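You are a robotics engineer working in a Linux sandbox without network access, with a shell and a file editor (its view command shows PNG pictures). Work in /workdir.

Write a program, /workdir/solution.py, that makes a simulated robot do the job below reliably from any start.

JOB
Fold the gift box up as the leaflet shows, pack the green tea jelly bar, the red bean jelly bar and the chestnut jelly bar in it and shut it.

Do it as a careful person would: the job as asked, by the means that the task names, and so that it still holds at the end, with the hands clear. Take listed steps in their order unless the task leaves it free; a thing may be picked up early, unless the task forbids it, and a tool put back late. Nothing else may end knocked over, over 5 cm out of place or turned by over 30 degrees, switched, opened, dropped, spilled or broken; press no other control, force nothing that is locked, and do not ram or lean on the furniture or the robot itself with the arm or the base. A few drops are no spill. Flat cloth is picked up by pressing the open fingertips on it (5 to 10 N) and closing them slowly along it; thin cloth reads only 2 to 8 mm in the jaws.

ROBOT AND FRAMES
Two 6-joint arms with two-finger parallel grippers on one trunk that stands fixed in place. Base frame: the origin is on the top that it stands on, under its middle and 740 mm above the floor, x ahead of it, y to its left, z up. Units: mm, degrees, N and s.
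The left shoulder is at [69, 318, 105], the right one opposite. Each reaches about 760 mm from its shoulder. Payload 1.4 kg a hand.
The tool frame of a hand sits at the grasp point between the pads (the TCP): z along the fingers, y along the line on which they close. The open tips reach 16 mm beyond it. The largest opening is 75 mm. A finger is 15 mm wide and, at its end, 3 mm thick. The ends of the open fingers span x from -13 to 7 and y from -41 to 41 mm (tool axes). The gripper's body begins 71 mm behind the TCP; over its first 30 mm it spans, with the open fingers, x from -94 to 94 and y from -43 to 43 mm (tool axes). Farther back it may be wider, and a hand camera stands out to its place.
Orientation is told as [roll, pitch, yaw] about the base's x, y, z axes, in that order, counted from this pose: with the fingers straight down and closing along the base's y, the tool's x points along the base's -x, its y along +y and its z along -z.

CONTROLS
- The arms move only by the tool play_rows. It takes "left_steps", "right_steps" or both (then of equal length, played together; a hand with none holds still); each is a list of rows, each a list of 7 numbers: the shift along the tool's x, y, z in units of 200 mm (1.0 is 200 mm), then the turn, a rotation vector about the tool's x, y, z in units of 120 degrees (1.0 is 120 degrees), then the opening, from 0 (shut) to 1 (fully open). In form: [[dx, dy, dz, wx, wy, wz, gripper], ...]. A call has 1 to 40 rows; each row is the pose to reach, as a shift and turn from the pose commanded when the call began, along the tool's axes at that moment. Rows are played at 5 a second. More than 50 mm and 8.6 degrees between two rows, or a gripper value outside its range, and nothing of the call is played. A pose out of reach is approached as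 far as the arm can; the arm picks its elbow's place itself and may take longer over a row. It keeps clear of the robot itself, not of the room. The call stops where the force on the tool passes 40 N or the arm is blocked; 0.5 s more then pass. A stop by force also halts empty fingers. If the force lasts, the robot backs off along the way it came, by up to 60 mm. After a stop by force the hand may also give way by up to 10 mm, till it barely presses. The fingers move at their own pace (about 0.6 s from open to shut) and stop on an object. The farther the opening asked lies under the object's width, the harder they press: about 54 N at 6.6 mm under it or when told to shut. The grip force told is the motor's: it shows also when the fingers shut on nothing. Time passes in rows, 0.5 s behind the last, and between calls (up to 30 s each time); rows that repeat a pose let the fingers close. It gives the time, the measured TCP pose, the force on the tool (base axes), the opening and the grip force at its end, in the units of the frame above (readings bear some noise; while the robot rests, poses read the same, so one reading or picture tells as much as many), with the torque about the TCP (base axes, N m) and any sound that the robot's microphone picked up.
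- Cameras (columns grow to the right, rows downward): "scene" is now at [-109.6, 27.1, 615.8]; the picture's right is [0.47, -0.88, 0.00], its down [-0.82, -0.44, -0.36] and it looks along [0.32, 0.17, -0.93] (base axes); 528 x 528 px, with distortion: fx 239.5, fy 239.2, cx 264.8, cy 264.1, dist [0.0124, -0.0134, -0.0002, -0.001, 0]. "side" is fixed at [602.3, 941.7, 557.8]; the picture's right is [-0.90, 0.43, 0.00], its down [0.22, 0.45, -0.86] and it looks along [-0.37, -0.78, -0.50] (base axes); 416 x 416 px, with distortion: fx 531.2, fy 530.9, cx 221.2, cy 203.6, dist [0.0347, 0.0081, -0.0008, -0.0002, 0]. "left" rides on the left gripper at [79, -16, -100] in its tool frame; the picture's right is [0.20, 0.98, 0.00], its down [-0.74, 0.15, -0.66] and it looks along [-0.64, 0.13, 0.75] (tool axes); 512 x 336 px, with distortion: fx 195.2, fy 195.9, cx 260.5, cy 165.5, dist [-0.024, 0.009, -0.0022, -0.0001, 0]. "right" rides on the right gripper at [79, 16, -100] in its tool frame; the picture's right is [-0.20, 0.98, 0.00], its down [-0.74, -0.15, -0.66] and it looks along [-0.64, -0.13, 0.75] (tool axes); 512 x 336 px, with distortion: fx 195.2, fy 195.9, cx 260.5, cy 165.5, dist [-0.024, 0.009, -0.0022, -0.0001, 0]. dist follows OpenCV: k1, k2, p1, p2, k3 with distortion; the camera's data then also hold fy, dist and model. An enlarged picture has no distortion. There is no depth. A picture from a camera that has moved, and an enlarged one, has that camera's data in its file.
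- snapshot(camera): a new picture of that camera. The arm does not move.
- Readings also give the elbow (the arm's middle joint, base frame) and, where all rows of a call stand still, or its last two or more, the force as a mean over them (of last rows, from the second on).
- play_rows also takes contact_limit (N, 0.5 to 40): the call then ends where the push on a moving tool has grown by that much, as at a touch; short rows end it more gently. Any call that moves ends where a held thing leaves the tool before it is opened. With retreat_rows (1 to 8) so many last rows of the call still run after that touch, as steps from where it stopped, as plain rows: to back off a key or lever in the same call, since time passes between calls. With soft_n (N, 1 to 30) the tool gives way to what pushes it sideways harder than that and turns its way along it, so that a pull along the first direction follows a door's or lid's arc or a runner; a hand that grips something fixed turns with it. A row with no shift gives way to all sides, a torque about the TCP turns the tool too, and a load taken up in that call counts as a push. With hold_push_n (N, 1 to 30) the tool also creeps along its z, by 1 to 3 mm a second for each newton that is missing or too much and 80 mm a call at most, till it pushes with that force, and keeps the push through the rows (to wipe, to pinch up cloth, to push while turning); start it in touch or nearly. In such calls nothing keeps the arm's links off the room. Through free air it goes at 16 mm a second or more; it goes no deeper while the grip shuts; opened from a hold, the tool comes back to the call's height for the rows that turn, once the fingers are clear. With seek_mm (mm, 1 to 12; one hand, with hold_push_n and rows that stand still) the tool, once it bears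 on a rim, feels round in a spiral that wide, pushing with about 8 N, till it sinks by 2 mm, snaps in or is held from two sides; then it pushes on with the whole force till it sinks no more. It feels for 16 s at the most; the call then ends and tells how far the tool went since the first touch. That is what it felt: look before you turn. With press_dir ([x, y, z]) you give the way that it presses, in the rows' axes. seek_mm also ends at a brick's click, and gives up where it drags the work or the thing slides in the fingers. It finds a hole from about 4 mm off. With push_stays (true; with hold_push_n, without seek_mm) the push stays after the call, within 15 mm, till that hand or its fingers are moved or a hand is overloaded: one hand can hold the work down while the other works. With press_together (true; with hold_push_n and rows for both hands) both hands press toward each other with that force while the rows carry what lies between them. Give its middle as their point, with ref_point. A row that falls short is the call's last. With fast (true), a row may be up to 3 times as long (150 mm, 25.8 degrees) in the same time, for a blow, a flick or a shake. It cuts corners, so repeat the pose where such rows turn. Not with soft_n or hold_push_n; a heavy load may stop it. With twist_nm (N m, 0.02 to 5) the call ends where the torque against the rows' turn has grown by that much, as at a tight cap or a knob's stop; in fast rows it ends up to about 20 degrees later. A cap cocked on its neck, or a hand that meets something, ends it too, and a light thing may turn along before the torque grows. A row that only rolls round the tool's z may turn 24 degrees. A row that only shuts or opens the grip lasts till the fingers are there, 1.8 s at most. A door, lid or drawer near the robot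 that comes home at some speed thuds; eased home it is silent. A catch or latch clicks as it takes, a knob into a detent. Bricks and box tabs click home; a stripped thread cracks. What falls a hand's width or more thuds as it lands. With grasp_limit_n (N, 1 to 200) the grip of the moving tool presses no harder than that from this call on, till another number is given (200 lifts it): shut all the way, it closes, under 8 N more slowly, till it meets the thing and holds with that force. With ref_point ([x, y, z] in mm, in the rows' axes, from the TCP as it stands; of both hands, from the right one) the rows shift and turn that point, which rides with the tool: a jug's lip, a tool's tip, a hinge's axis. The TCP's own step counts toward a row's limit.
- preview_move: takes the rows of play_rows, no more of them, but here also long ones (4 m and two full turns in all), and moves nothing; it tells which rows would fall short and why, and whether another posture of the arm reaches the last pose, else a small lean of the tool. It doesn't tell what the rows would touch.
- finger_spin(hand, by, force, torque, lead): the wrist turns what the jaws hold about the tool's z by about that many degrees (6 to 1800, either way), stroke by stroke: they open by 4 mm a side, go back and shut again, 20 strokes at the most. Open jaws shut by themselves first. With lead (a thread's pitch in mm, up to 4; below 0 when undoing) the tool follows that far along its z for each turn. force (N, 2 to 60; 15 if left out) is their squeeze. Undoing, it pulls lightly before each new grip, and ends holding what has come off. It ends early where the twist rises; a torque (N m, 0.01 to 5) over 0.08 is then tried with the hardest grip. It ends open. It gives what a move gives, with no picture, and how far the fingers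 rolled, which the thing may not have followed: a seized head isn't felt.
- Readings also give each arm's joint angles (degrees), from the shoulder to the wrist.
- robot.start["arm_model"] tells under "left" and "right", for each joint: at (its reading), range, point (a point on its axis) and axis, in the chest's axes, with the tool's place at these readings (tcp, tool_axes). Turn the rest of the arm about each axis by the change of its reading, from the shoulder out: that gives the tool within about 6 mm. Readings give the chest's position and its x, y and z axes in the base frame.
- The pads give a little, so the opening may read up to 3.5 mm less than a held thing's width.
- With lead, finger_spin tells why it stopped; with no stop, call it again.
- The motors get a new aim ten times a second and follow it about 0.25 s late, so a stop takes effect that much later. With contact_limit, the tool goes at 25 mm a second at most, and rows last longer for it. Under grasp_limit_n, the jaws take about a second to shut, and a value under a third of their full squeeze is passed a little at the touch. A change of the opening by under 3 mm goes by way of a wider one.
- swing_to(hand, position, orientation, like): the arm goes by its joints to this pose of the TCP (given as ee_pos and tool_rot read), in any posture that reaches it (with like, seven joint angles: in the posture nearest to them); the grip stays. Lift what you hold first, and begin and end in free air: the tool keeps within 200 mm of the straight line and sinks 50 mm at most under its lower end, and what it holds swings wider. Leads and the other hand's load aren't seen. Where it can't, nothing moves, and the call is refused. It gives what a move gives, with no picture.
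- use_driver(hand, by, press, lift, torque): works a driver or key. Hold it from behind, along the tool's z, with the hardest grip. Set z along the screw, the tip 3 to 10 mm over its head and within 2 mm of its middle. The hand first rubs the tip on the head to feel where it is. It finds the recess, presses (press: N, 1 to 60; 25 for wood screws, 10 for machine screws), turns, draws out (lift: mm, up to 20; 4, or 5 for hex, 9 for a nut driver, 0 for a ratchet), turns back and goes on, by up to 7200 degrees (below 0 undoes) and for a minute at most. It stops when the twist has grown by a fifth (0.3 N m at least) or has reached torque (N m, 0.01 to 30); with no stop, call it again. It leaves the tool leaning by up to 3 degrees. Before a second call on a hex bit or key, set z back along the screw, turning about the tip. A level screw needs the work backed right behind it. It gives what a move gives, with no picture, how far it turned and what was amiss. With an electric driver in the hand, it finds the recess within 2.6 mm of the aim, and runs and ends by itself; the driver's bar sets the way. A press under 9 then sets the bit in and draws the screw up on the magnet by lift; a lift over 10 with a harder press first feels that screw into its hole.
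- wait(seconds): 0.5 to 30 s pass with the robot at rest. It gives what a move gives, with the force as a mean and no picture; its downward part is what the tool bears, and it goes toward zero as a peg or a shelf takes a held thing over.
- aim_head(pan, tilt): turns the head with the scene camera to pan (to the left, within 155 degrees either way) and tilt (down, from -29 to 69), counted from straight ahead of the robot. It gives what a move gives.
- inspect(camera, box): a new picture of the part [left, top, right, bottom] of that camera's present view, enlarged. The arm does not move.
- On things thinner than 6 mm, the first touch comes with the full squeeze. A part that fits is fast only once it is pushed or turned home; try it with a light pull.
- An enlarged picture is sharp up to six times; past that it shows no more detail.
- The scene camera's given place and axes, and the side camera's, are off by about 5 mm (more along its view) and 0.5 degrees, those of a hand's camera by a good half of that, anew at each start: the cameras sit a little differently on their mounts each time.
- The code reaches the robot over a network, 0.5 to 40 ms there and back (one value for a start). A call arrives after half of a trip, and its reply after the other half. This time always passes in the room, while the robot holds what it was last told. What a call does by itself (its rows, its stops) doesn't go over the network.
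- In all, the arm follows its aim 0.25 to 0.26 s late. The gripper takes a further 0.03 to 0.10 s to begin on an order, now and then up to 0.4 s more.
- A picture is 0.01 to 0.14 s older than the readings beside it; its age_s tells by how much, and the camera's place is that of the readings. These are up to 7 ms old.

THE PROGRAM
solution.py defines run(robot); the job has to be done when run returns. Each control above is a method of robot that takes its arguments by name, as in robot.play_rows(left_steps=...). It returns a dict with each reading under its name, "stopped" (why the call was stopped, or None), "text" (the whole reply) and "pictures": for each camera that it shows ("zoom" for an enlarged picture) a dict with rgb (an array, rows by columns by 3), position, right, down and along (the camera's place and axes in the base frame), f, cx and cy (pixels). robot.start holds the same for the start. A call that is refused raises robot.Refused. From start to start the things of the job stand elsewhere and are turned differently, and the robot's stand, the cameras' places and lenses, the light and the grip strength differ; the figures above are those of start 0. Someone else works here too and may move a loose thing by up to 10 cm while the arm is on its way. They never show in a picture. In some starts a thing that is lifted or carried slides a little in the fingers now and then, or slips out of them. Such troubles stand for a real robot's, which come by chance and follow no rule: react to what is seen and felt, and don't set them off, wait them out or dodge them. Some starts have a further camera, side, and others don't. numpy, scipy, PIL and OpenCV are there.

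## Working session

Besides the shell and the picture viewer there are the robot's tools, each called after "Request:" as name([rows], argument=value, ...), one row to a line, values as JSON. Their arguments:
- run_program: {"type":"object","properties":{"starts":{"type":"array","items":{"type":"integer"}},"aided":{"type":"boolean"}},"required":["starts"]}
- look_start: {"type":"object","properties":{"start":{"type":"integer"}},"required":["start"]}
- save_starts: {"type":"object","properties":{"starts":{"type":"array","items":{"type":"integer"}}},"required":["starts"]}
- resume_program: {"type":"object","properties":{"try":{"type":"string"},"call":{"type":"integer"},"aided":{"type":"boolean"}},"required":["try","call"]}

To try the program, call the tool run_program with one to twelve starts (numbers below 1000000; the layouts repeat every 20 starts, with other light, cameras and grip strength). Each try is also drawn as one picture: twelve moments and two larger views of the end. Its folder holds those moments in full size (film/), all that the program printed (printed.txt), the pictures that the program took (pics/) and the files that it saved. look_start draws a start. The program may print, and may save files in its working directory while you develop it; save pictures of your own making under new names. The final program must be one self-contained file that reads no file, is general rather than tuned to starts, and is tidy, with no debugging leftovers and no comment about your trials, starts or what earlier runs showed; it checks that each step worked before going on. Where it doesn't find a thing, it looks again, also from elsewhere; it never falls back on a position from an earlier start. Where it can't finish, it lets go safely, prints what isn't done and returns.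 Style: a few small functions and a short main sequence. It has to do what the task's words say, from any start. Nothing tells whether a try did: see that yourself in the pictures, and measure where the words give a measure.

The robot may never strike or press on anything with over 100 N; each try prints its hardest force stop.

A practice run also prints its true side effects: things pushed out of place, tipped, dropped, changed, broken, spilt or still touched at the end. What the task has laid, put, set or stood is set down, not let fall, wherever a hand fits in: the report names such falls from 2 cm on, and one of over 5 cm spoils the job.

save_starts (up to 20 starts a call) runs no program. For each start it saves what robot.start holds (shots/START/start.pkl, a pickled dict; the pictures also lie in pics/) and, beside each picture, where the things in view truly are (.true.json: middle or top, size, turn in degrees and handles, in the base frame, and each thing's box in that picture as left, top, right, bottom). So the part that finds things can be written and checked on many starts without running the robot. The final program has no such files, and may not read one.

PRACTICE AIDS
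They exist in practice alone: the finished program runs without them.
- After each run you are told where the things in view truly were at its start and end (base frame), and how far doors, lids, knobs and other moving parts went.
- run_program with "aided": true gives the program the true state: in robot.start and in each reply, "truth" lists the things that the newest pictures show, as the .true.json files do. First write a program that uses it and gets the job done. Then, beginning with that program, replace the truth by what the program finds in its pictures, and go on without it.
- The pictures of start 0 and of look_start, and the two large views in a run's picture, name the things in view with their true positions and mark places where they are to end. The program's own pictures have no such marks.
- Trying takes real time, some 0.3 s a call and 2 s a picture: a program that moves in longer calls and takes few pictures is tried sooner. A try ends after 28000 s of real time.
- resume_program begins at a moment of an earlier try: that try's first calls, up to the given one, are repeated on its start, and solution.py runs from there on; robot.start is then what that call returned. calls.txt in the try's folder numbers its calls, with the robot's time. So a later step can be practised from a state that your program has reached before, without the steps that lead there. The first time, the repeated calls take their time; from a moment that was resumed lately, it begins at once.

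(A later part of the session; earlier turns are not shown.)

Request:
run_program(starts=[90,92])

```text
start 90: the program ran to its end; ended at 871 s after 389 calls; force stops 0; side effects: none; picture: runs/094_start90/film.png
truly, at the start (base frame, mm): gift box middle [208.0, 73.0, 1.0], turned 68.0 degrees; green tea jelly bar middle [220.0, 541.0, 13.0], turned -174.0 degrees; gift box inside top [205.0, 75.0, 2.0], turned 68.0 degrees; red bean jelly bar middle [224.0, 469.0, 13.0], turned 179.0 degrees; chestnut jelly bar middle [228.0, 397.0, 13.0], turned -175.0 degrees; sweets tray middle [224.0, 469.0, 6.0], turned -177.0 degrees; gift box left front ear middle [239.0, -66.0, 1.0], turned to -0.0 degrees (shut 90.0, open 0.0); gift box left inner wall middle [142.0, -92.0, 1.0], turned to 0.0 degrees (shut 90.0, open 0.0); gift box left wall top middle [152.0, -66.0, 1.0], turned to 0.0 degrees (shut 90.0, open 0.0); gift box left outer wall middle [163.0, -40.0, 1.0], turned to -0.0 degrees (shut 90.0, open 0.0); gift box front wall middle [284.0, 42.0, 1.0], turned to 0.0 degrees (shut 90.0, open 0.0); gift box right inner wall middle [275.0, 238.0, 1.0], turned to 0.0 degrees (shut 90.0, open 0.0); gift box right lid wing middle [95.0, 234.0, 1.0], turned to 0.0 degrees (shut 90.0, open 0.0); gift box right back ear middle [178.0, 213.0, 1.0], turned to 0.0 degrees (shut 90.0, open 0.0); gift box right wall top middle [265.0, 212.0, 1.0], turned to 0.0 degrees (shut 90.0, open 0.0); gift box left back ear middle [90.0, -6.0, 1.0], turned to 0.0 degrees (shut 90.0, open 0.0)
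truly, at the end (base frame, mm): gift box middle [259.0, -46.0, 1.0], turned -91.0 degrees; green tea jelly bar middle [264.0, -93.0, 11.0], turned 179.0 degrees; gift box inside top [263.0, -46.0, 2.0], turned -91.0 degrees; red bean jelly bar middle [267.0, -59.0, 11.0], turned -177.0 degrees; chestnut jelly bar middle [272.0, -16.0, 11.0], turned 179.0 degrees; gift box right wall top middle [257.0, -139.0, 53.0], turned to 89.2 degrees (shut 90.0, open 0.0); gift box right back ear middle [289.0, -140.0, 25.0], turned to 89.5 degrees (shut 90.0, open 0.0); gift box right outer wall middle [257.0, -142.0, 27.0], turned to 89.5 degrees (shut 90.0, open 0.0); gift box right lid wing middle [256.0, -132.0, 35.0], turned to 94.2 degrees (shut 90.0, open 0.0); gift box right inner wall middle [257.0, -136.0, 28.0], turned to 90.0 degrees (shut 90.0, open 0.0); gift box right front ear middle [225.0, -139.0, 26.0], turned to 89.5 degrees (shut 90.0, open 0.0); gift box left wall top middle [261.0, 48.0, 53.0], turned to 88.7 degrees (shut 90.0, open 0.0); gift box left back ear middle [292.0, 47.0, 25.0], turned to 89.5 degrees (shut 90.0, open 0.0); gift box left outer wall middle [261.0, 50.0, 27.0], turned to 89.5 degrees (shut 90.0, open 0.0); gift box left inner wall middle [261.0, 45.0, 28.0], turned to 90.5 degrees (shut 90.0, open 0.0); gift box left lid wing middle [259.0, 41.0, 35.0], turned to 94.0 degrees (shut 90.0, open 0.0)
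truly, parts that move: gift box left front ear turns from 90 (shut) to 0 (open) degrees: -0 at the start, -10.3 to 150.4 on the way, 89.5 at the end; gift box left inner wall turns from 90 (shut) to 0 (open) degrees: 0 at the start, 0 to 105.5 on the way, 90.5 at the end; gift box left wall top turns from 90 (shut) to 0 (open) degrees: 0 at the start, -0.8 to 102.3 on the way, 88.7 at the end; gift box left outer wall turns from 90 (shut) to 0 (open) degrees: -0 at the start, -0.6 to 90.5 on the way, 89.5 at the end; gift box front wall turns from 90 (shut) to 0 (open) degrees: 0 at the start, 0 to 142.7 on the way, 89.4 at the end; gift box right inner wall turns from 90 (shut) to 0 (open) degrees: 0 at the start, 0 to 104 on the way, 90 at the end; gift box right lid wing turns from 90 (shut) to 0 (open) degrees: 0 at the start, 0 to 172 on the way, 94.2 at the end; gift box right back ear turns from 90 (shut) to 0 (open) degrees: 0 at the start, -24.1 to 143.5 on the way, 89.5 at the end
The box is folded, packed and shut.

start 92: the program ran to its end; ended at 840 s after 371 calls; force stops 0; side effects: none; picture: runs/094_start92/film.png
truly, at the start (base frame, mm): gift box middle [205.0, 58.0, 1.0], turned 67.0 degrees; green tea jelly bar middle [173.0, 409.0, 13.0], turned -5.0 degrees; gift box inside top [202.0, 60.0, 2.0], turned 67.0 degrees; red bean jelly bar middle [182.0, 480.0, 13.0], turned -12.0 degrees; chestnut jelly bar middle [192.0, 551.0, 13.0], turned -6.0 degrees; gift box right inner wall middle [274.0, 223.0, 1.0], turned to 0.0 degrees (shut 90.0, open 0.0); gift box right wall top middle [263.0, 197.0, 1.0], turned to 0.0 degrees (shut 90.0, open 0.0); gift box right front ear middle [325.0, 136.0, 1.0], turned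 to -0.0 degrees (shut 90.0, open 0.0); gift box right outer wall middle [252.0, 171.0, 1.0], turned to 0.0 degrees (shut 90.0, open 0.0); gift box right back ear middle [176.0, 198.0, 1.0], turned to 0.0 degrees (shut 90.0, open 0.0); gift box left front ear middle [234.0, -82.0, 1.0], turned to -0.0 degrees (shut 90.0, open 0.0); sweets tray middle [182.0, 480.0, 6.0], turned -8.0 degrees; gift box front wall middle [281.0, 27.0, 1.0], turned to 0.0 degrees (shut 90.0, open 0.0); gift box right lid wing middle [94.0, 220.0, 1.0], turned to 0.0 degrees (shut 90.0, open 0.0); gift box left inner wall middle [137.0, -106.0, 1.0], turned to 0.0 degrees (shut 90.0, open 0.0); gift box left wall top middle [147.0, -81.0, 1.0], turned to 0.0 degrees (shut 90.0, open 0.0)
truly, at the end (base frame, mm): gift box middle [257.0, -38.0, 1.0], turned -90.0 degrees; green tea jelly bar middle [259.0, -82.0, 11.0], turned -2.0 degrees; red bean jelly bar middle [261.0, -42.0, 11.0], turned -1.0 degrees; chestnut jelly bar middle [261.0, 0.0, 11.0], turned 0.0 degrees; gift box right wall top middle [256.0, -132.0, 53.0], turned to 87.8 degrees (shut 90.0, open 0.0); gift box right back ear middle [288.0, -132.0, 25.0], turned to 89.5 degrees (shut 90.0, open 0.0); gift box right outer wall middle [256.0, -134.0, 27.0], turned to 89.5 degrees (shut 90.0, open 0.0); gift box right inner wall middle [256.0, -129.0, 28.0], turned to 91.4 degrees (shut 90.0, open 0.0); gift box right lid wing middle [255.0, -124.0, 35.0], turned to 94.3 degrees (shut 90.0, open 0.0); gift box right front ear middle [225.0, -131.0, 26.0], turned to 89.5 degrees (shut 90.0, open 0.0); gift box left wall top middle [258.0, 56.0, 53.0], turned to 88.4 degrees (shut 90.0, open 0.0); gift box left back ear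 middle [289.0, 55.0, 25.0], turned to 89.5 degrees (shut 90.0, open 0.0); gift box left outer wall middle [258.0, 58.0, 27.0], turned to 89.5 degrees (shut 90.0, open 0.0); gift box left inner wall middle [258.0, 53.0, 28.0], turned to 90.8 degrees (shut 90.0, open 0.0); gift box left lid wing middle [256.0, 48.0, 35.0], turned to 93.9 degrees (shut 90.0, open 0.0); gift box lid middle [258.0, -38.0, 54.0], turned to 88.6 degrees (shut 90.0, open 0.0)
truly, parts that move: gift box right inner wall turns from 90 (shut) to 0 (open) degrees: 0 at the start, 0 to 99.7 on the way, 91.4 at the end; gift box right wall top turns from 90 (shut) to 0 (open) degrees: 0 at the start, -0.1 to 100.9 on the way, 87.8 at the end; gift box right front ear turns from 90 (shut) to 0 (open) degrees: -0 at the start, -18.6 to 152.1 on the way, 89.5 at the end; gift box right outer wall turns from 90 (shut) to 0 (open) degrees: 0 at the start, 0 to 90.5 on the way, 89.5 at the end; gift box right back ear turns from 90 (shut) to 0 (open) degrees: 0 at the start, -23.8 to 147.3 on the way, 89.5 at the end; gift box left front ear turns from 90 (shut) to 0 (open) degrees: -0 at the start, -18.6 to 153.6 on the way, 89.5 at the end; gift box front wall turns from 90 (shut) to 0 (open) degrees: 0 at the start, 0 to 145.7 on the way, 89.3 at the end; gift box right lid wing turns from 90 (shut) to 0 (open) degrees: 0 at the start, 0 to 172 on the way, 94.3 at the end
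The green tea bar is looked for again: stopped in row 3 (left hand): the held thing left the tool; the commanded pose is now the measured one
The box is folded, packed and shut.
```

```bash
cd /workdir; cp sol.py tmp/sol_094.py; cmp sol.py solution.py; ls -l --time-style=full-iso runs/094_start90/solution.py runs/094_start90/film.png runs/094_start90/pics/000_left.png runs/094_start92/film.png
```

```text
-rw-r--r-- 1 agent agent 1253846 1970-01-01 00:00:00.000000000 +0000 runs/094_start90/film.png
-rw-r--r-- 1 agent agent  254331 1970-01-01 00:00:00.000000000 +0000 runs/094_start90/pics/000_left.png
-rw-r--r-- 1 agent agent   74652 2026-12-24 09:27:47.943190269 +0000 runs/094_start90/solution.py
-rw-r--r-- 1 agent agent 1212358 1970-01-01 00:00:00.000000000 +0000 runs/094_start92/film.png
```

Request:
run_program(starts=[80,81,82,83,84,85,86,87,88,89])

```text
start 80: the program ran to its end; ended at 907 s after 396 calls; force stops 0; side effects: none; picture: runs/095_start80/film.png
truly, at the start (base frame, mm): gift box middle [205.0, 98.0, 1.0], turned 85.0 degrees; green tea jelly bar middle [217.0, 413.0, 13.0], turned 3.0 degrees; gift box inside top [201.0, 98.0, 2.0], turned 85.0 degrees; red bean jelly bar middle [217.0, 485.0, 13.0], turned -4.0 degrees; chestnut jelly bar middle [217.0, 557.0, 13.0], turned 2.0 degrees; sweets tray middle [217.0, 485.0, 6.0], turned 0.0 degrees; gift box left front ear middle [275.0, -26.0, 1.0], turned to -0.0 degrees (shut 90.0, open 0.0); gift box left inner wall middle [190.0, -80.0, 1.0], turned to 0.0 degrees (shut 90.0, open 0.0); gift box left wall top middle [192.0, -52.0, 1.0], turned to 0.0 degrees (shut 90.0, open 0.0); gift box left outer wall middle [195.0, -24.0, 1.0], turned to -0.0 degrees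 (shut 90.0, open 0.0); gift box right inner wall middle [221.0, 275.0, 1.0], turned to 0.0 degrees (shut 90.0, open 0.0); gift box right wall top middle [218.0, 248.0, 1.0], turned to 0.0 degrees (shut 90.0, open 0.0); gift box left back ear middle [115.0, -13.0, 1.0], turned to 0.0 degrees (shut 90.0, open 0.0); gift box front wall middle [287.0, 91.0, 1.0], turned to 0.0 degrees (shut 90.0, open 0.0); gift box right outer wall middle [216.0, 219.0, 1.0], turned to 0.0 degrees (shut 90.0, open 0.0); gift box right back ear middle [135.0, 222.0, 1.0], turned to 0.0 degrees (shut 90.0, open 0.0)
truly, at the end (base frame, mm): gift box middle [260.0, -41.0, 1.0], turned -91.0 degrees; green tea jelly bar middle [267.0, -83.0, 11.0], turned -1.0 degrees; gift box inside top [264.0, -41.0, 2.0], turned -91.0 degrees; red bean jelly bar middle [269.0, -38.0, 11.0], turned 0.0 degrees; chestnut jelly bar middle [267.0, 6.0, 11.0], turned 0.0 degrees; gift box right wall top middle [259.0, -135.0, 53.0], turned to 87.4 degrees (shut 90.0, open 0.0); gift box right back ear middle [290.0, -135.0, 25.0], turned to 89.5 degrees (shut 90.0, open 0.0); gift box right outer wall middle [259.0, -137.0, 27.0], turned to 89.5 degrees (shut 90.0, open 0.0); gift box right inner wall middle [259.0, -132.0, 28.0], turned to 91.8 degrees (shut 90.0, open 0.0); gift box right lid wing middle [258.0, -128.0, 33.0], turned to 93.1 degrees (shut 90.0, open 0.0); gift box right front ear middle [227.0, -134.0, 26.0], turned to 89.5 degrees (shut 90.0, open 0.0); gift box left wall top middle [261.0, 53.0, 53.0], turned to 88.2 degrees (shut 90.0, open 0.0); gift box left outer wall middle [261.0, 55.0, 27.0], turned to 89.5 degrees (shut 90.0, open 0.0); gift box left back ear middle [292.0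, 52.0, 25.0], turned to 89.5 degrees (shut 90.0, open 0.0); gift box left inner wall middle [261.0, 50.0, 28.0], turned to 91.0 degrees (shut 90.0, open 0.0); gift box lid middle [261.0, -41.0, 52.0], turned to 90.0 degrees (shut 90.0, open 0.0)
truly, parts that move: gift box left front ear turns from 90 (shut) to 0 (open) degrees: -0 at the start, -12.7 to 151.1 on the way, 89.5 at the end; gift box left inner wall turns from 90 (shut) to 0 (open) degrees: 0 at the start, 0 to 106.6 on the way, 91 at the end; gift box left wall top turns from 90 (shut) to 0 (open) degrees: 0 at the start, -0.7 to 100.2 on the way, 88.2 at the end; gift box left outer wall turns from 90 (shut) to 0 (open) degrees: -0 at the start, -0.6 to 90.5 on the way, 89.5 at the end; gift box right inner wall turns from 90 (shut) to 0 (open) degrees: 0 at the start, 0 to 104.5 on the way, 91.8 at the end; gift box right wall top turns from 90 (shut) to 0 (open) degrees: 0 at the start, 0 to 101 on the way, 87.4 at the end; gift box left back ear turns from 90 (shut) to 0 (open) degrees: 0 at the start, -23.4 to 148.3 on the way, 89.5 at the end; gift box front wall turns from 90 (shut) to 0 (open) degrees: 0 at the start, 0 to 143.8 on the way, 89.5 at the end
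The red bean bar is looked for again: stopped in row 12 (left hand): the held thing left the tool; the commanded pose is now the measured one
The box is folded, packed and shut.

start 81: the program ran to its end; ended at 1389 s after 641 calls; force stops 0; side effects: none; picture: runs/095_start81/film.png
truly, at the start (base frame, mm): gift box middle [209.0, 67.0, 1.0], turned 89.0 degrees; green tea jelly bar middle [210.0, 605.0, 13.0], turned -173.0 degrees; gift box inside top [205.0, 67.0, 2.0], turned 89.0 degrees; red bean jelly bar middle [215.0, 534.0, 13.0], turned -180.0 degrees; chestnut jelly bar middle [220.0, 462.0, 13.0], turned -174.0 degrees; gift box right front ear middle [291.0, 184.0, 1.0], turned to -0.0 degrees (shut 90.0, open 0.0); gift box right inner wall middle [212.0, 245.0, 1.0], turned to 0.0 degrees (shut 90.0, open 0.0); gift box right wall top middle [212.0, 218.0, 1.0], turned to 0.0 degrees (shut 90.0, open 0.0); gift box right outer wall middle [211.0, 189.0, 1.0], turned to 0.0 degrees (shut 90.0, open 0.0); gift box front wall middle [290.0, 66.0, 1.0], turned to 0.0 degrees (shut 90.0, open 0.0); gift box left inner wall middle [205.0, -111.0, 1.0], turned to 0.0 degrees (shut 90.0, open 0.0); gift box left front ear middle [286.0, -52.0, 1.0], turned to -0.0 degrees (shut 90.0, open 0.0); gift box right back ear middle [131.0, 187.0, 1.0], turned to 0.0 degrees (shut 90.0, open 0.0); gift box left wall top middle [205.0, -83.0, 1.0], turned to 0.0 degrees (shut 90.0, open 0.0); sweets tray middle [215.0, 534.0, 6.0], turned -176.0 degrees; gift box left outer wall middle [206.0, -55.0, 1.0], turned to -0.0 degrees (shut 90.0, open 0.0)
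truly, at the end (base frame, mm): gift box middle [267.0, -1.0, 1.0], turned -89.0 degrees; green tea jelly bar middle [273.0, -47.0, 11.0], turned -179.0 degrees; gift box inside top [271.0, -1.0, 2.0], turned -89.0 degrees; red bean jelly bar middle [265.0, 424.0, 24.0], turned -177.0 degrees; chestnut jelly bar middle [229.0, 464.0, 13.0], turned 159.0 degrees; gift box right lid wing middle [328.0, -107.0, 110.0], turned to 0.2 degrees (shut 90.0, open 0.0); gift box left lid wing middle [325.0, 106.0, 110.0], turned to 0.1 degrees (shut 90.0, open 0.0); gift box right wall top middle [268.0, -95.0, 53.0], turned to 88.9 degrees (shut 90.0, open 0.0); gift box left wall top middle [266.0, 93.0, 53.0], turned to 90.0 degrees (shut 90.0, open 0.0); gift box right outer wall middle [269.0, -97.0, 27.0], turned to 89.5 degrees (shut 90.0, open 0.0); gift box right back ear middle [301.0, -94.0, 26.0], turned to 89.5 degrees (shut 90.0, open 0.0); gift box left back ear middle [298.0, 93.0, 26.0], turned to 89.5 degrees (shut 90.0, open 0.0); gift box left outer wall middle [266.0, 95.0, 27.0], turned to 89.5 degrees (shut 90.0, open 0.0); gift box right inner wall middle [268.0, -92.0, 28.0], turned to 91.1 degrees (shut 90.0, open 0.0); gift box left inner wall middle [266.0, 90.0, 28.0], turned to 90.4 degrees (shut 90.0, open 0.0); gift box right front ear middle [237.0, -95.0, 26.0], turned to 89.5 degrees (shut 90.0, open 0.0)
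truly, parts that move: gift box right front ear turns from 90 (shut) to 0 (open) degrees: -0 at the start, -12.7 to 152.7 on the way, 89.5 at the end; gift box right inner wall turns from 90 (shut) to 0 (open) degrees: 0 at the start, 0 to 104.8 on the way, 91.1 at the end; gift box right wall top turns from 90 (shut) to 0 (open) degrees: 0 at the start, 0 to 100.9 on the way, 88.9 at the end; gift box right outer wall turns from 90 (shut) to 0 (open) degrees: 0 at the start, 0 to 90.5 on the way, 89.5 at the end; gift box front wall turns from 90 (shut) to 0 (open) degrees: 0 at the start, 0 to 143.8 on the way, 89.7 at the end; gift box left inner wall turns from 90 (shut) to 0 (open) degrees: 0 at the start, 0 to 105.2 on the way, 90.4 at the end; gift box left front ear turns from 90 (shut) to 0 (open) degrees: -0 at the start, -12.7 to 149.8 on the way, 89.5 at the end; gift box right back ear turns from 90 (shut) to 0 (open) degrees: 0 at the start, -22.9 to 145.8 on the way, 89.5 at the end
The red bean bar is looked for again: stopped in row 10 (left hand): the held thing left the tool; the commanded pose is now the measured one
The red bean bar is looked for again: stopped in row 3 (left hand): the held thing left the tool; the commanded pose is now the measured one
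Trying to pack the red bean bar: the bar is not to be seen
The red bean bar is looked for again: stopped in row 3 (left hand): the held thing left the tool; the commanded pose is now the measured one
The red bean bar is looked for again: the bar is not in the fingers
The red bean bar is looked for again: the bar is not in the fingers
Trying to pack the red bean bar: the bar is not to be seen
The red bean bar is looked for again: the bar is not in the fingers
The red bean bar is looked for again: the bar is not in the fingers
Trying to pack the red bean bar: the bar is not to be seen
Trying to pack the red bean bar: the bar is not to be seen
Giving up (it has failed four times). Not done: pack the red bean bar, pack the chestnut bar, put the tray back, fold the right wing, fold the left wing, fold the tuck, shut the lid, square the box up

start 82: the program ran to its end; ended at 891 s after 387 calls; force stops 0; side effects: none; picture: runs/095_start82/film.png
truly, at the start (base frame, mm): gift box middle [185.0, 75.0, 1.0], turned 112.0 degrees; green tea jelly bar middle [184.0, 463.0, 13.0], turned 69.0 degrees; gift box inside top [181.0, 73.0, 2.0], turned 112.0 degrees; red bean jelly bar middle [118.0, 493.0, 13.0], turned 62.0 degrees; chestnut jelly bar middle [53.0, 522.0, 13.0], turned 68.0 degrees; gift box right front ear middle [215.0, 214.0, 1.0], turned to -0.0 degrees (shut 90.0, open 0.0); gift box front wall middle [260.0, 105.0, 1.0], turned to 0.0 degrees (shut 90.0, open 0.0); gift box left inner wall middle [252.0, -90.0, 1.0], turned to 0.0 degrees (shut 90.0, open 0.0); gift box right outer wall middle [138.0, 188.0, 1.0], turned to 0.0 degrees (shut 90.0, open 0.0); gift box right wall top middle [128.0, 214.0, 1.0], turned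 to 0.0 degrees (shut 90.0, open 0.0); gift box left wall top middle [241.0, -65.0, 1.0], turned to 0.0 degrees (shut 90.0, open 0.0); gift box right inner wall middle [117.0, 240.0, 1.0], turned to 0.0 degrees (shut 90.0, open 0.0); gift box left front ear middle [304.0, -4.0, 1.0], turned to -0.0 degrees (shut 90.0, open 0.0); gift box left outer wall middle [231.0, -38.0, 1.0], turned to -0.0 degrees (shut 90.0, open 0.0); gift box left back ear middle [155.0, -65.0, 1.0], turned to 0.0 degrees (shut 90.0, open 0.0); sweets tray middle [118.0, 493.0, 6.0], turned 66.0 degrees
truly, at the end (base frame, mm): gift box middle [256.0, -37.0, 1.0], turned -91.0 degrees; green tea jelly bar middle [266.0, -83.0, 11.0], turned -1.0 degrees; gift box inside top [260.0, -37.0, 2.0], turned -91.0 degrees; red bean jelly bar middle [268.0, -45.0, 11.0], turned 3.0 degrees; chestnut jelly bar middle [269.0, -4.0, 11.0], turned -1.0 degrees; gift box right wall top middle [255.0, -130.0, 53.0], turned to 89.3 degrees (shut 90.0, open 0.0); gift box right outer wall middle [255.0, -133.0, 27.0], turned to 89.5 degrees (shut 90.0, open 0.0); gift box right lid wing middle [255.0, -123.0, 35.0], turned to 93.7 degrees (shut 90.0, open 0.0); gift box right inner wall middle [255.0, -128.0, 28.0], turned to 89.9 degrees (shut 90.0, open 0.0); gift box right front ear middle [223.0, -130.0, 26.0], turned to 89.5 degrees (shut 90.0, open 0.0); gift box left wall top middle [257.0, 57.0, 53.0], turned to 88.5 degrees (shut 90.0, open 0.0); gift box left back ear middle [289.0, 56.0, 26.0], turned to 89.5 degrees (shut 90.0, open 0.0); gift box left outer wall middle [257.0, 59.0, 27.0], turned to 89.5 degrees (shut 90.0, open 0.0); gift box left inner wall middle [257.0, 54.0, 28.0],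 turned to 90.7 degrees (shut 90.0, open 0.0); gift box left lid wing middle [257.0, 49.0, 35.0], turned to 94.3 degrees (shut 90.0, open 0.0); gift box lid middle [258.0, -37.0, 54.0], turned to 89.9 degrees (shut 90.0, open 0.0)
truly, parts that move: gift box right front ear turns from 90 (shut) to 0 (open) degrees: -0 at the start, -10 to 150.8 on the way, 89.5 at the end; gift box front wall turns from 90 (shut) to 0 (open) degrees: 0 at the start, 0 to 142.5 on the way, 89.4 at the end; gift box left inner wall turns from 90 (shut) to 0 (open) degrees: 0 at the start, 0 to 98.2 on the way, 90.7 at the end; gift box right outer wall turns from 90 (shut) to 0 (open) degrees: 0 at the start, 0 to 90.5 on the way, 89.5 at the end; gift box right wall top turns from 90 (shut) to 0 (open) degrees: 0 at the start, -0.1 to 103.1 on the way, 89.3 at the end; gift box left wall top turns from 90 (shut) to 0 (open) degrees: 0 at the start, -0.7 to 100.3 on the way, 88.5 at the end; gift box right inner wall turns from 90 (shut) to 0 (open) degrees: 0 at the start, 0 to 102.9 on the way, 89.9 at the end; gift box left front ear turns from 90 (shut) to 0 (open) degrees: -0 at the start, -10 to 150.5 on the way, 89.5 at the end
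The box is folded, packed and shut.

start 83: the program ran to its end; ended at 1032 s after 449 calls; force stops 0; side effects: none; picture: runs/095_start83/film.png
truly, at the start (base frame, mm): gift box middle [183.0, 92.0, 1.0], turned 86.0 degrees; green tea jelly bar middle [146.0, 431.0, 13.0], turned 15.0 degrees; gift box inside top [179.0, 92.0, 2.0], turned 86.0 degrees; red bean jelly bar middle [130.0, 501.0, 13.0], turned 8.0 degrees; chestnut jelly bar middle [115.0, 571.0, 13.0], turned 14.0 degrees; gift box right front ear middle [271.0, 204.0, 1.0], turned to -0.0 degrees (shut 90.0, open 0.0); gift box right inner wall middle [194.0, 270.0, 1.0], turned to 0.0 degrees (shut 90.0, open 0.0); gift box right wall top middle [192.0, 242.0, 1.0], turned to 0.0 degrees (shut 90.0, open 0.0); gift box right outer wall middle [191.0, 213.0, 1.0], turned to 0.0 degrees (shut 90.0, open 0.0); gift box front wall middle [264.0, 87.0, 1.0], turned to 0.0 degrees (shut 90.0, open 0.0); gift box right back ear middle [110.0, 214.0, 1.0], turned to 0.0 degrees (shut 90.0, open 0.0); gift box left front ear middle [256.0, -31.0, 1.0], turned to -0.0 degrees (shut 90.0, open 0.0); gift box left inner wall middle [172.0, -86.0, 1.0], turned to 0.0 degrees (shut 90.0, open 0.0); gift box left wall top middle [173.0, -58.0, 1.0], turned to 0.0 degrees (shut 90.0, open 0.0); sweets tray middle [130.0, 501.0, 6.0], turned 12.0 degrees; gift box left outer wall middle [175.0, -30.0, 1.0], turned to -0.0 degrees (shut 90.0, open 0.0)
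truly, at the end (base frame, mm): gift box middle [271.0, 4.0, 1.0], turned -89.0 degrees; green tea jelly bar middle [146.0, 431.0, 13.0], turned 15.0 degrees; gift box inside top [275.0, 4.0, 2.0], turned -89.0 degrees; red bean jelly bar middle [130.0, 501.0, 13.0], turned 8.0 degrees; chestnut jelly bar middle [115.0, 571.0, 13.0], turned 14.0 degrees; gift box right lid wing middle [330.0, -102.0, 110.0], turned to 0.2 degrees (shut 90.0, open 0.0); sweets tray middle [130.0, 501.0, 6.0], turned 12.0 degrees; gift box right wall top middle [272.0, -89.0, 53.0], turned to 89.4 degrees (shut 90.0, open 0.0); gift box right outer wall middle [272.0, -92.0, 27.0], turned to 89.5 degrees (shut 90.0, open 0.0); gift box right back ear middle [304.0, -89.0, 26.0], turned to 89.5 degrees (shut 90.0, open 0.0); gift box right inner wall middle [272.0, -87.0, 28.0], turned to 90.6 degrees (shut 90.0, open 0.0); gift box right front ear middle [240.0, -90.0, 25.0], turned to 89.5 degrees (shut 90.0, open 0.0); gift box tuck flap middle [330.0, 5.0, 186.0], turned to 0.0 degrees (shut 90.0, open 0.0); gift box lid middle [329.0, 5.0, 108.0], turned to 0.7 degrees (shut 90.0, open 0.0); gift box back wall middle [328.0, 5.0, 27.0], turned to 88.5 degrees (shut 90.0, open 0.0); gift box front wall middle [215.0, 4.0, 27.0], turned to 90.0 degrees (shut 90.0, open 0.0)
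truly, parts that move: gift box right front ear turns from 90 (shut) to 0 (open) degrees: -0 at the start, -12.3 to 150 on the way, 89.5 at the end; gift box right inner wall turns from 90 (shut) to 0 (open) degrees: 0 at the start, 0 to 99.4 on the way, 90.6 at the end; gift box right wall top turns from 90 (shut) to 0 (open) degrees: 0 at the start, 0 to 96.9 on the way, 89.4 at the end; gift box right outer wall turns from 90 (shut) to 0 (open) degrees: 0 at the start, 0 to 90.5 on the way, 89.5 at the end; gift box front wall turns from 90 (shut) to 0 (open) degrees: 0 at the start, 0 to 143.6 on the way, 90 at the end; gift box right back ear turns from 90 (shut) to 0 (open) degrees: 0 at the start, -23 to 146.5 on the way, 89.5 at the end; gift box left front ear turns from 90 (shut) to 0 (open) degrees: -0 at the start, -12.3 to 150.9 on the way, 89.5 at the end; gift box left inner wall turns from 90 (shut) to 0 (open) degrees: 0 at the start, 0 to 99 on the way, 91.5 at the end
The green tea bar is looked for again: a pose was out of reach
The green tea bar is looked for again: a pose was out of reach
The green tea bar is looked for again: a pose was out of reach
The green tea bar is looked for again: a pose was out of reach
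The green tea bar is looked for again: a pose was out of reach
The green tea bar is looked for again: a pose was out of reach
Trying to pack the green tea bar: the bar is not in the box
The green tea bar is looked for again: a pose was out of reach
The green tea bar is looked for again: a pose was out of reach
The green tea bar is looked for again: a pose was out of reach
The green tea bar is looked for again: a pose was out of reach
The green tea bar is looked for again: a pose was out of reach
The green tea bar is looked for again: a pose was out of reach
Trying to pack the green tea bar: the bar is not in the box
The green tea bar is looked for again: a pose was out of reach
The green tea bar is looked for again: a pose was out of reach
The green tea bar is looked for again: a pose was out of reach
The green tea bar is looked for again: a pose was out of reach
The green tea bar is looked for again: a pose was out of reach
The green tea bar is looked for again: a pose was out of reach
Trying to pack the green tea bar: the bar is not in the box
The green tea bar is looked for again: a pose was out of reach
The green tea bar is looked for again: a pose was out of reach
The green tea bar is looked for again: a pose was out of reach
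The green tea bar is looked for again: a pose was out of reach
The green tea bar is looked for again: a pose was out of reach
The green tea bar is looked for again: a pose was out of reach
Trying to pack the green tea bar: the bar is not in the box
Giving up (it has failed four times). Not done: pack the green tea bar, pack the red bean bar, pack the chestnut bar, put the tray back, fold the right wing, fold the left wing, fold the tuck, shut the lid, square the box up

start 84: the program ran to its end; ended at 871 s after 376 calls; force stops 0; side effects: none; picture: runs/095_start84/film.png
truly, at the start (base frame, mm): gift box middle [198.0, 107.0, 1.0], turned 108.0 degrees; green tea jelly bar middle [100.0, 551.0, 13.0], turned -131.0 degrees; gift box inside top [194.0, 106.0, 2.0], turned 108.0 degrees; red bean jelly bar middle [151.0, 501.0, 13.0], turned -138.0 degrees; chestnut jelly bar middle [203.0, 451.0, 13.0], turned -132.0 degrees; gift box right front ear middle [237.0, 244.0, 1.0], turned to -0.0 degrees (shut 90.0, open 0.0); gift box front wall middle [276.0, 133.0, 1.0], turned to 0.0 degrees (shut 90.0, open 0.0); gift box right outer wall middle [160.0, 223.0, 1.0], turned to 0.0 degrees (shut 90.0, open 0.0); gift box right wall top middle [151.0, 250.0, 1.0], turned to 0.0 degrees (shut 90.0, open 0.0); gift box right inner wall middle [142.0, 276.0, 1.0], turned to 0.0 degrees (shut 90.0, open 0.0); gift box left inner wall middle [254.0, -62.0, 1.0], turned to 0.0 degrees (shut 90.0, open 0.0); gift box left front ear middle [311.0, 20.0, 1.0], turned to -0.0 degrees (shut 90.0, open 0.0); gift box left wall top middle [245.0, -36.0, 1.0], turned to 0.0 degrees (shut 90.0, open 0.0); sweets tray middle [151.0, 501.0,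 6.0], turned -134.0 degrees; gift box right back ear middle [85.0, 194.0, 1.0], turned to 0.0 degrees (shut 90.0, open 0.0); gift box left outer wall middle [236.0, -9.0, 1.0], turned to -0.0 degrees (shut 90.0, open 0.0)
truly, at the end (base frame, mm): gift box middle [260.0, -39.0, 1.0], turned -90.0 degrees; green tea jelly bar middle [267.0, -82.0, 11.0], turned 180.0 degrees; gift box inside top [264.0, -39.0, 2.0], turned -90.0 degrees; red bean jelly bar middle [271.0, -40.0, 11.0], turned 180.0 degrees; chestnut jelly bar middle [272.0, 5.0, 11.0], turned 179.0 degrees; gift box right wall top middle [260.0, -132.0, 53.0], turned to 88.5 degrees (shut 90.0, open 0.0); gift box right back ear middle [292.0, -132.0, 25.0], turned to 89.5 degrees (shut 90.0, open 0.0); gift box right outer wall middle [260.0, -135.0, 27.0], turned to 89.5 degrees (shut 90.0, open 0.0); gift box right inner wall middle [260.0, -130.0, 28.0], turned to 90.7 degrees (shut 90.0, open 0.0); gift box right lid wing middle [259.0, -125.0, 33.0], turned to 94.3 degrees (shut 90.0, open 0.0); gift box right front ear middle [229.0, -132.0, 26.0], turned to 89.5 degrees (shut 90.0, open 0.0); gift box left wall top middle [261.0, 55.0, 53.0], turned to 88.6 degrees (shut 90.0, open 0.0); gift box left back ear middle [292.0, 55.0, 25.0], turned to 89.5 degrees (shut 90.0, open 0.0); gift box left outer wall middle [261.0, 57.0, 27.0], turned to 89.5 degrees (shut 90.0, open 0.0); gift box left inner wall middle [261.0, 52.0, 28.0], turned to 90.6 degrees (shut 90.0, open 0.0); gift box left lid wing middle [259.0, 47.0, 33.0], turned to 94.4 degrees (shut 90.0, open 0.0)
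truly, parts that move: gift box right front ear turns from 90 (shut) to 0 (open) degrees: -0 at the start, -11.4 to 149.5 on the way, 89.5 at the end; gift box front wall turns from 90 (shut) to 0 (open) degrees: 0 at the start, 0 to 143.2 on the way, 89.8 at the end; gift box right outer wall turns from 90 (shut) to 0 (open) degrees: 0 at the start, 0 to 90.5 on the way, 89.5 at the end; gift box right wall top turns from 90 (shut) to 0 (open) degrees: 0 at the start, 0 to 100.9 on the way, 88.5 at the end; gift box right inner wall turns from 90 (shut) to 0 (open) degrees: 0 at the start, 0 to 96.5 on the way, 90.7 at the end; gift box left inner wall turns from 90 (shut) to 0 (open) degrees: 0 at the start, 0 to 105.3 on the way, 90.6 at the end; gift box left front ear turns from 90 (shut) to 0 (open) degrees: -0 at the start, -11.4 to 151.6 on the way, 89.5 at the end; gift box left wall top turns from 90 (shut) to 0 (open) degrees: 0 at the start, -0.7 to 100.9 on the way, 88.6 at the end
The chestnut bar is looked for again: stopped in row 3 (left hand): the held thing left the tool; the commanded pose is now the measured one
The box is folded, packed and shut.

start 85: the program ran to its end; ended at 879 s after 385 calls; force stops 0; side effects: none; picture: runs/095_start85/film.png
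truly, at the start (base frame, mm): gift box middle [185.0, 85.0, 1.0], turned 86.0 degrees; green tea jelly bar middle [242.0, 516.0, 13.0], turned 176.0 degrees; gift box inside top [181.0, 86.0, 2.0], turned 86.0 degrees; red bean jelly bar middle [233.0, 445.0, 13.0], turned 169.0 degrees; chestnut jelly bar middle [224.0, 374.0, 13.0], turned 175.0 degrees; sweets tray middle [233.0, 445.0, 6.0], turned 173.0 degrees; gift box left front ear middle [257.0, -38.0, 1.0], turned to -0.0 degrees (shut 90.0, open 0.0); gift box left inner wall middle [173.0, -92.0, 1.0], turned to 0.0 degrees (shut 90.0, open 0.0); gift box left wall top middle [175.0, -64.0, 1.0], turned to 0.0 degrees (shut 90.0, open 0.0); gift box left outer wall middle [177.0, -36.0, 1.0], turned to -0.0 degrees (shut 90.0, open 0.0); gift box right inner wall middle [197.0, 263.0, 1.0], turned to 0.0 degrees (shut 90.0, open 0.0); lotus root dish middle [70.0, 467.0, -245.0], turned -48.0 degrees; gift box front wall middle [267.0, 80.0, 1.0], turned to 0.0 degrees (shut 90.0, open 0.0); gift box left back ear middle [97.0, -27.0, 1.0], turned to 0.0 degrees (shut 90.0, open 0.0); gift box right wall top middle [195.0, 235.0, 1.0], turned to 0.0 degrees (shut 90.0, open 0.0)
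truly, at the end (base frame, mm): gift box middle [260.0, -44.0, 1.0], turned -90.0 degrees; green tea jelly bar middle [268.0, -89.0, 11.0], turned 180.0 degrees; gift box inside top [264.0, -44.0, 2.0], turned -90.0 degrees; red bean jelly bar middle [269.0, -49.0, 11.0], turned -176.0 degrees; chestnut jelly bar middle [271.0, -5.0, 11.0], turned 180.0 degrees; gift box right wall top middle [260.0, -138.0, 53.0], turned to 88.9 degrees (shut 90.0, open 0.0); gift box right back ear middle [292.0, -138.0, 25.0], turned to 89.5 degrees (shut 90.0, open 0.0); gift box right outer wall middle [260.0, -141.0, 27.0], turned to 89.5 degrees (shut 90.0, open 0.0); gift box right inner wall middle [260.0, -135.0, 28.0], turned to 90.3 degrees (shut 90.0, open 0.0); gift box right lid wing middle [259.0, -131.0, 34.0], turned to 93.8 degrees (shut 90.0, open 0.0); gift box right front ear middle [228.0, -138.0, 26.0], turned to 89.5 degrees (shut 90.0, open 0.0); gift box left wall top middle [260.0, 49.0, 53.0], turned to 88.0 degrees (shut 90.0, open 0.0); gift box left outer wall middle [260.0, 52.0, 27.0], turned to 89.5 degrees (shut 90.0, open 0.0); gift box left back ear middle [291.0, 49.0, 25.0], turned to 89.5 degrees (shut 90.0, open 0.0); gift box left inner wall middle [260.0, 46.0, 28.0], turned to 91.2 degrees (shut 90.0, open 0.0); gift box left lid wing middle [259.0, 42.0, 34.0], turned to 94.0 degrees (shut 90.0, open 0.0)
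truly, parts that move: gift box left front ear turns from 90 (shut) to 0 (open) degrees: -0 at the start, -11.6 to 152.5 on the way, 89.5 at the end; gift box left inner wall turns from 90 (shut) to 0 (open) degrees: 0 at the start, 0 to 107.6 on the way, 91.2 at the end; gift box left wall top turns from 90 (shut) to 0 (open) degrees: 0 at the start, -0.8 to 103.3 on the way, 88 at the end; gift box left outer wall turns from 90 (shut) to 0 (open) degrees: -0 at the start, -0.7 to 90.5 on the way, 89.5 at the end; gift box right inner wall turns from 90 (shut) to 0 (open) degrees: 0 at the start, 0 to 104.9 on the way, 90.3 at the end; gift box front wall turns from 90 (shut) to 0 (open) degrees: 0 at the start, 0 to 143.3 on the way, 89.2 at the end; gift box left back ear turns from 90 (shut) to 0 (open) degrees: 0 at the start, -24.9 to 146.3 on the way, 89.5 at the end; gift box right wall top turns from 90 (shut) to 0 (open) degrees: 0 at the start, 0 to 103.4 on the way, 88.9 at the end
The box is folded, packed and shut.

start 86: the program ran to its end; ended at 890 s after 380 calls; force stops 0; side effects: none; picture: runs/095_start86/film.png
truly, at the start (base frame, mm): gift box middle [186.0, 120.0, 1.0], turned 73.0 degrees; green tea jelly bar middle [230.0, 565.0, 13.0], turned 155.0 degrees; gift box inside top [182.0, 121.0, 2.0], turned 73.0 degrees; red bean jelly bar middle [196.0, 502.0, 13.0], turned 148.0 degrees; chestnut jelly bar middle [161.0, 439.0, 13.0], turned 154.0 degrees; gift box right front ear middle [297.0, 209.0, 1.0], turned to -0.0 degrees (shut 90.0, open 0.0); gift box right inner wall middle [239.0, 290.0, 1.0], turned to 0.0 degrees (shut 90.0, open 0.0); gift box right wall top middle [230.0, 264.0, 1.0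], turned to 0.0 degrees (shut 90.0, open 0.0); gift box right outer wall middle [222.0, 237.0, 1.0], turned to 0.0 degrees (shut 90.0, open 0.0); gift box front wall middle [264.0, 96.0, 1.0], turned to 0.0 degrees (shut 90.0, open 0.0); gift box right back ear middle [144.0, 257.0, 1.0], turned to 0.0 degrees (shut 90.0, open 0.0); sweets tray middle [196.0, 502.0, 6.0], turned 152.0 degrees; gift box back wall middle [107.0, 145.0, 1.0], turned to -0.0 degrees (shut 90.0, open 0.0); gift box left front ear middle [227.0, -16.0, 1.0], turned to -0.0 degrees (shut 90.0, open 0.0); gift box right lid wing middle [60.0, 271.0, 1.0], turned to 0.0 degrees (shut 90.0, open 0.0); gift box left inner wall middle [132.0, -50.0, 1.0], turned to 0.0 degrees (shut 90.0, open 0.0)
truly, at the end (base frame, mm): gift box middle [260.0, -44.0, 1.0], turned -90.0 degrees; green tea jelly bar middle [264.0, -95.0, 11.0], turned 4.0 degrees; gift box inside top [264.0, -44.0, 2.0], turned -90.0 degrees; red bean jelly bar middle [265.0, -52.0, 11.0], turned 1.0 degrees; chestnut jelly bar middle [265.0, -11.0, 11.0], turned -180.0 degrees; gift box right wall top middle [260.0, -137.0, 53.0], turned to 88.8 degrees (shut 90.0, open 0.0); gift box right back ear middle [292.0, -137.0, 26.0], turned to 89.5 degrees (shut 90.0, open 0.0); gift box right outer wall middle [260.0, -140.0, 27.0], turned to 89.5 degrees (shut 90.0, open 0.0); gift box right inner wall middle [260.0, -135.0, 28.0], turned to 90.4 degrees (shut 90.0, open 0.0); gift box right lid wing middle [260.0, -130.0, 34.0], turned to 94.0 degrees (shut 90.0, open 0.0); gift box right front ear middle [227.0, -137.0, 26.0], turned to 89.5 degrees (shut 90.0, open 0.0); gift box left wall top middle [260.0, 50.0, 53.0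], turned to 89.3 degrees (shut 90.0, open 0.0); gift box left outer wall middle [260.0, 52.0, 27.0], turned to 89.5 degrees (shut 90.0, open 0.0); gift box left back ear middle [292.0, 50.0, 26.0], turned to 89.5 degrees (shut 90.0, open 0.0); gift box left inner wall middle [260.0, 47.0, 28.0], turned to 89.9 degrees (shut 90.0, open 0.0); gift box left lid wing middle [260.0, 43.0, 34.0], turned to 93.2 degrees (shut 90.0, open 0.0)
truly, parts that move: gift box right front ear turns from 90 (shut) to 0 (open) degrees: -0 at the start, -10.6 to 150.5 on the way, 89.5 at the end; gift box right inner wall turns from 90 (shut) to 0 (open) degrees: 0 at the start, 0 to 107.2 on the way, 90.4 at the end; gift box right wall top turns from 90 (shut) to 0 (open) degrees: 0 at the start, 0 to 100.2 on the way, 88.8 at the end; gift box right outer wall turns from 90 (shut) to 0 (open) degrees: 0 at the start, 0 to 90.5 on the way, 89.5 at the end; gift box front wall turns from 90 (shut) to 0 (open) degrees: 0 at the start, 0 to 142.8 on the way, 88.6 at the end; gift box right back ear turns from 90 (shut) to 0 (open) degrees: 0 at the start, -23.7 to 146 on the way, 89.5 at the end; gift box back wall turns from 90 (shut) to 0 (open) degrees: -0 at the start, -0.1 to 150.2 on the way, 88.7 at the end; gift box left front ear turns from 90 (shut) to 0 (open) degrees: -0 at the start, -10.6 to 150.7 on the way, 89.5 at the end
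Trying to fold the right wing: the right wing stands at -3 degrees
The box is folded, packed and shut.

start 87: the program ran to its end; ended at 857 s after 367 calls; force stops 0; side effects: none; picture: runs/095_start87/film.png
truly, at the start (base frame, mm): gift box middle [207.0, 104.0, 1.0], turned 105.0 degrees; green tea jelly bar middle [115.0, 468.0, 13.0], turned -93.0 degrees; gift box inside top [203.0, 103.0, 2.0], turned 105.0 degrees; red bean jelly bar middle [187.0, 460.0, 13.0], turned -100.0 degrees; chestnut jelly bar middle [259.0, 452.0, 13.0], turned -94.0 degrees; sweets tray middle [187.0, 460.0, 6.0], turned -96.0 degrees; gift box left inner wall middle [253.0, -68.0, 1.0], turned to 0.0 degrees (shut 90.0, open 0.0); gift box left wall top middle [246.0, -41.0, 1.0], turned to 0.0 degrees (shut 90.0, open 0.0); gift box left front ear middle [316.0, 11.0, 1.0], turned to -0.0 degrees (shut 90.0, open 0.0); gift box left outer wall middle [239.0, -14.0, 1.0], turned to -0.0 degrees (shut 90.0, open 0.0); gift box right inner wall middle [161.0, 276.0, 1.0], turned to 0.0 degrees (shut 90.0, open 0.0); gift box left back ear middle [160.0, -31.0, 1.0], turned to 0.0 degrees (shut 90.0, open 0.0); gift box right wall top middle [168.0, 249.0, 1.0], turned to 0.0 degrees (shut 90.0, open 0.0); gift box right front ear middle [254.0, 239.0, 1.0], turned to -0.0 degrees (shut 90.0, open 0.0); gift box right outer wall middle [176.0, 222.0, 1.0], turned to 0.0 degrees (shut 90.0, open 0.0); gift box left lid wing middle [76.0, -42.0, 1.0], turned to 0.0 degrees (shut 90.0, open 0.0)
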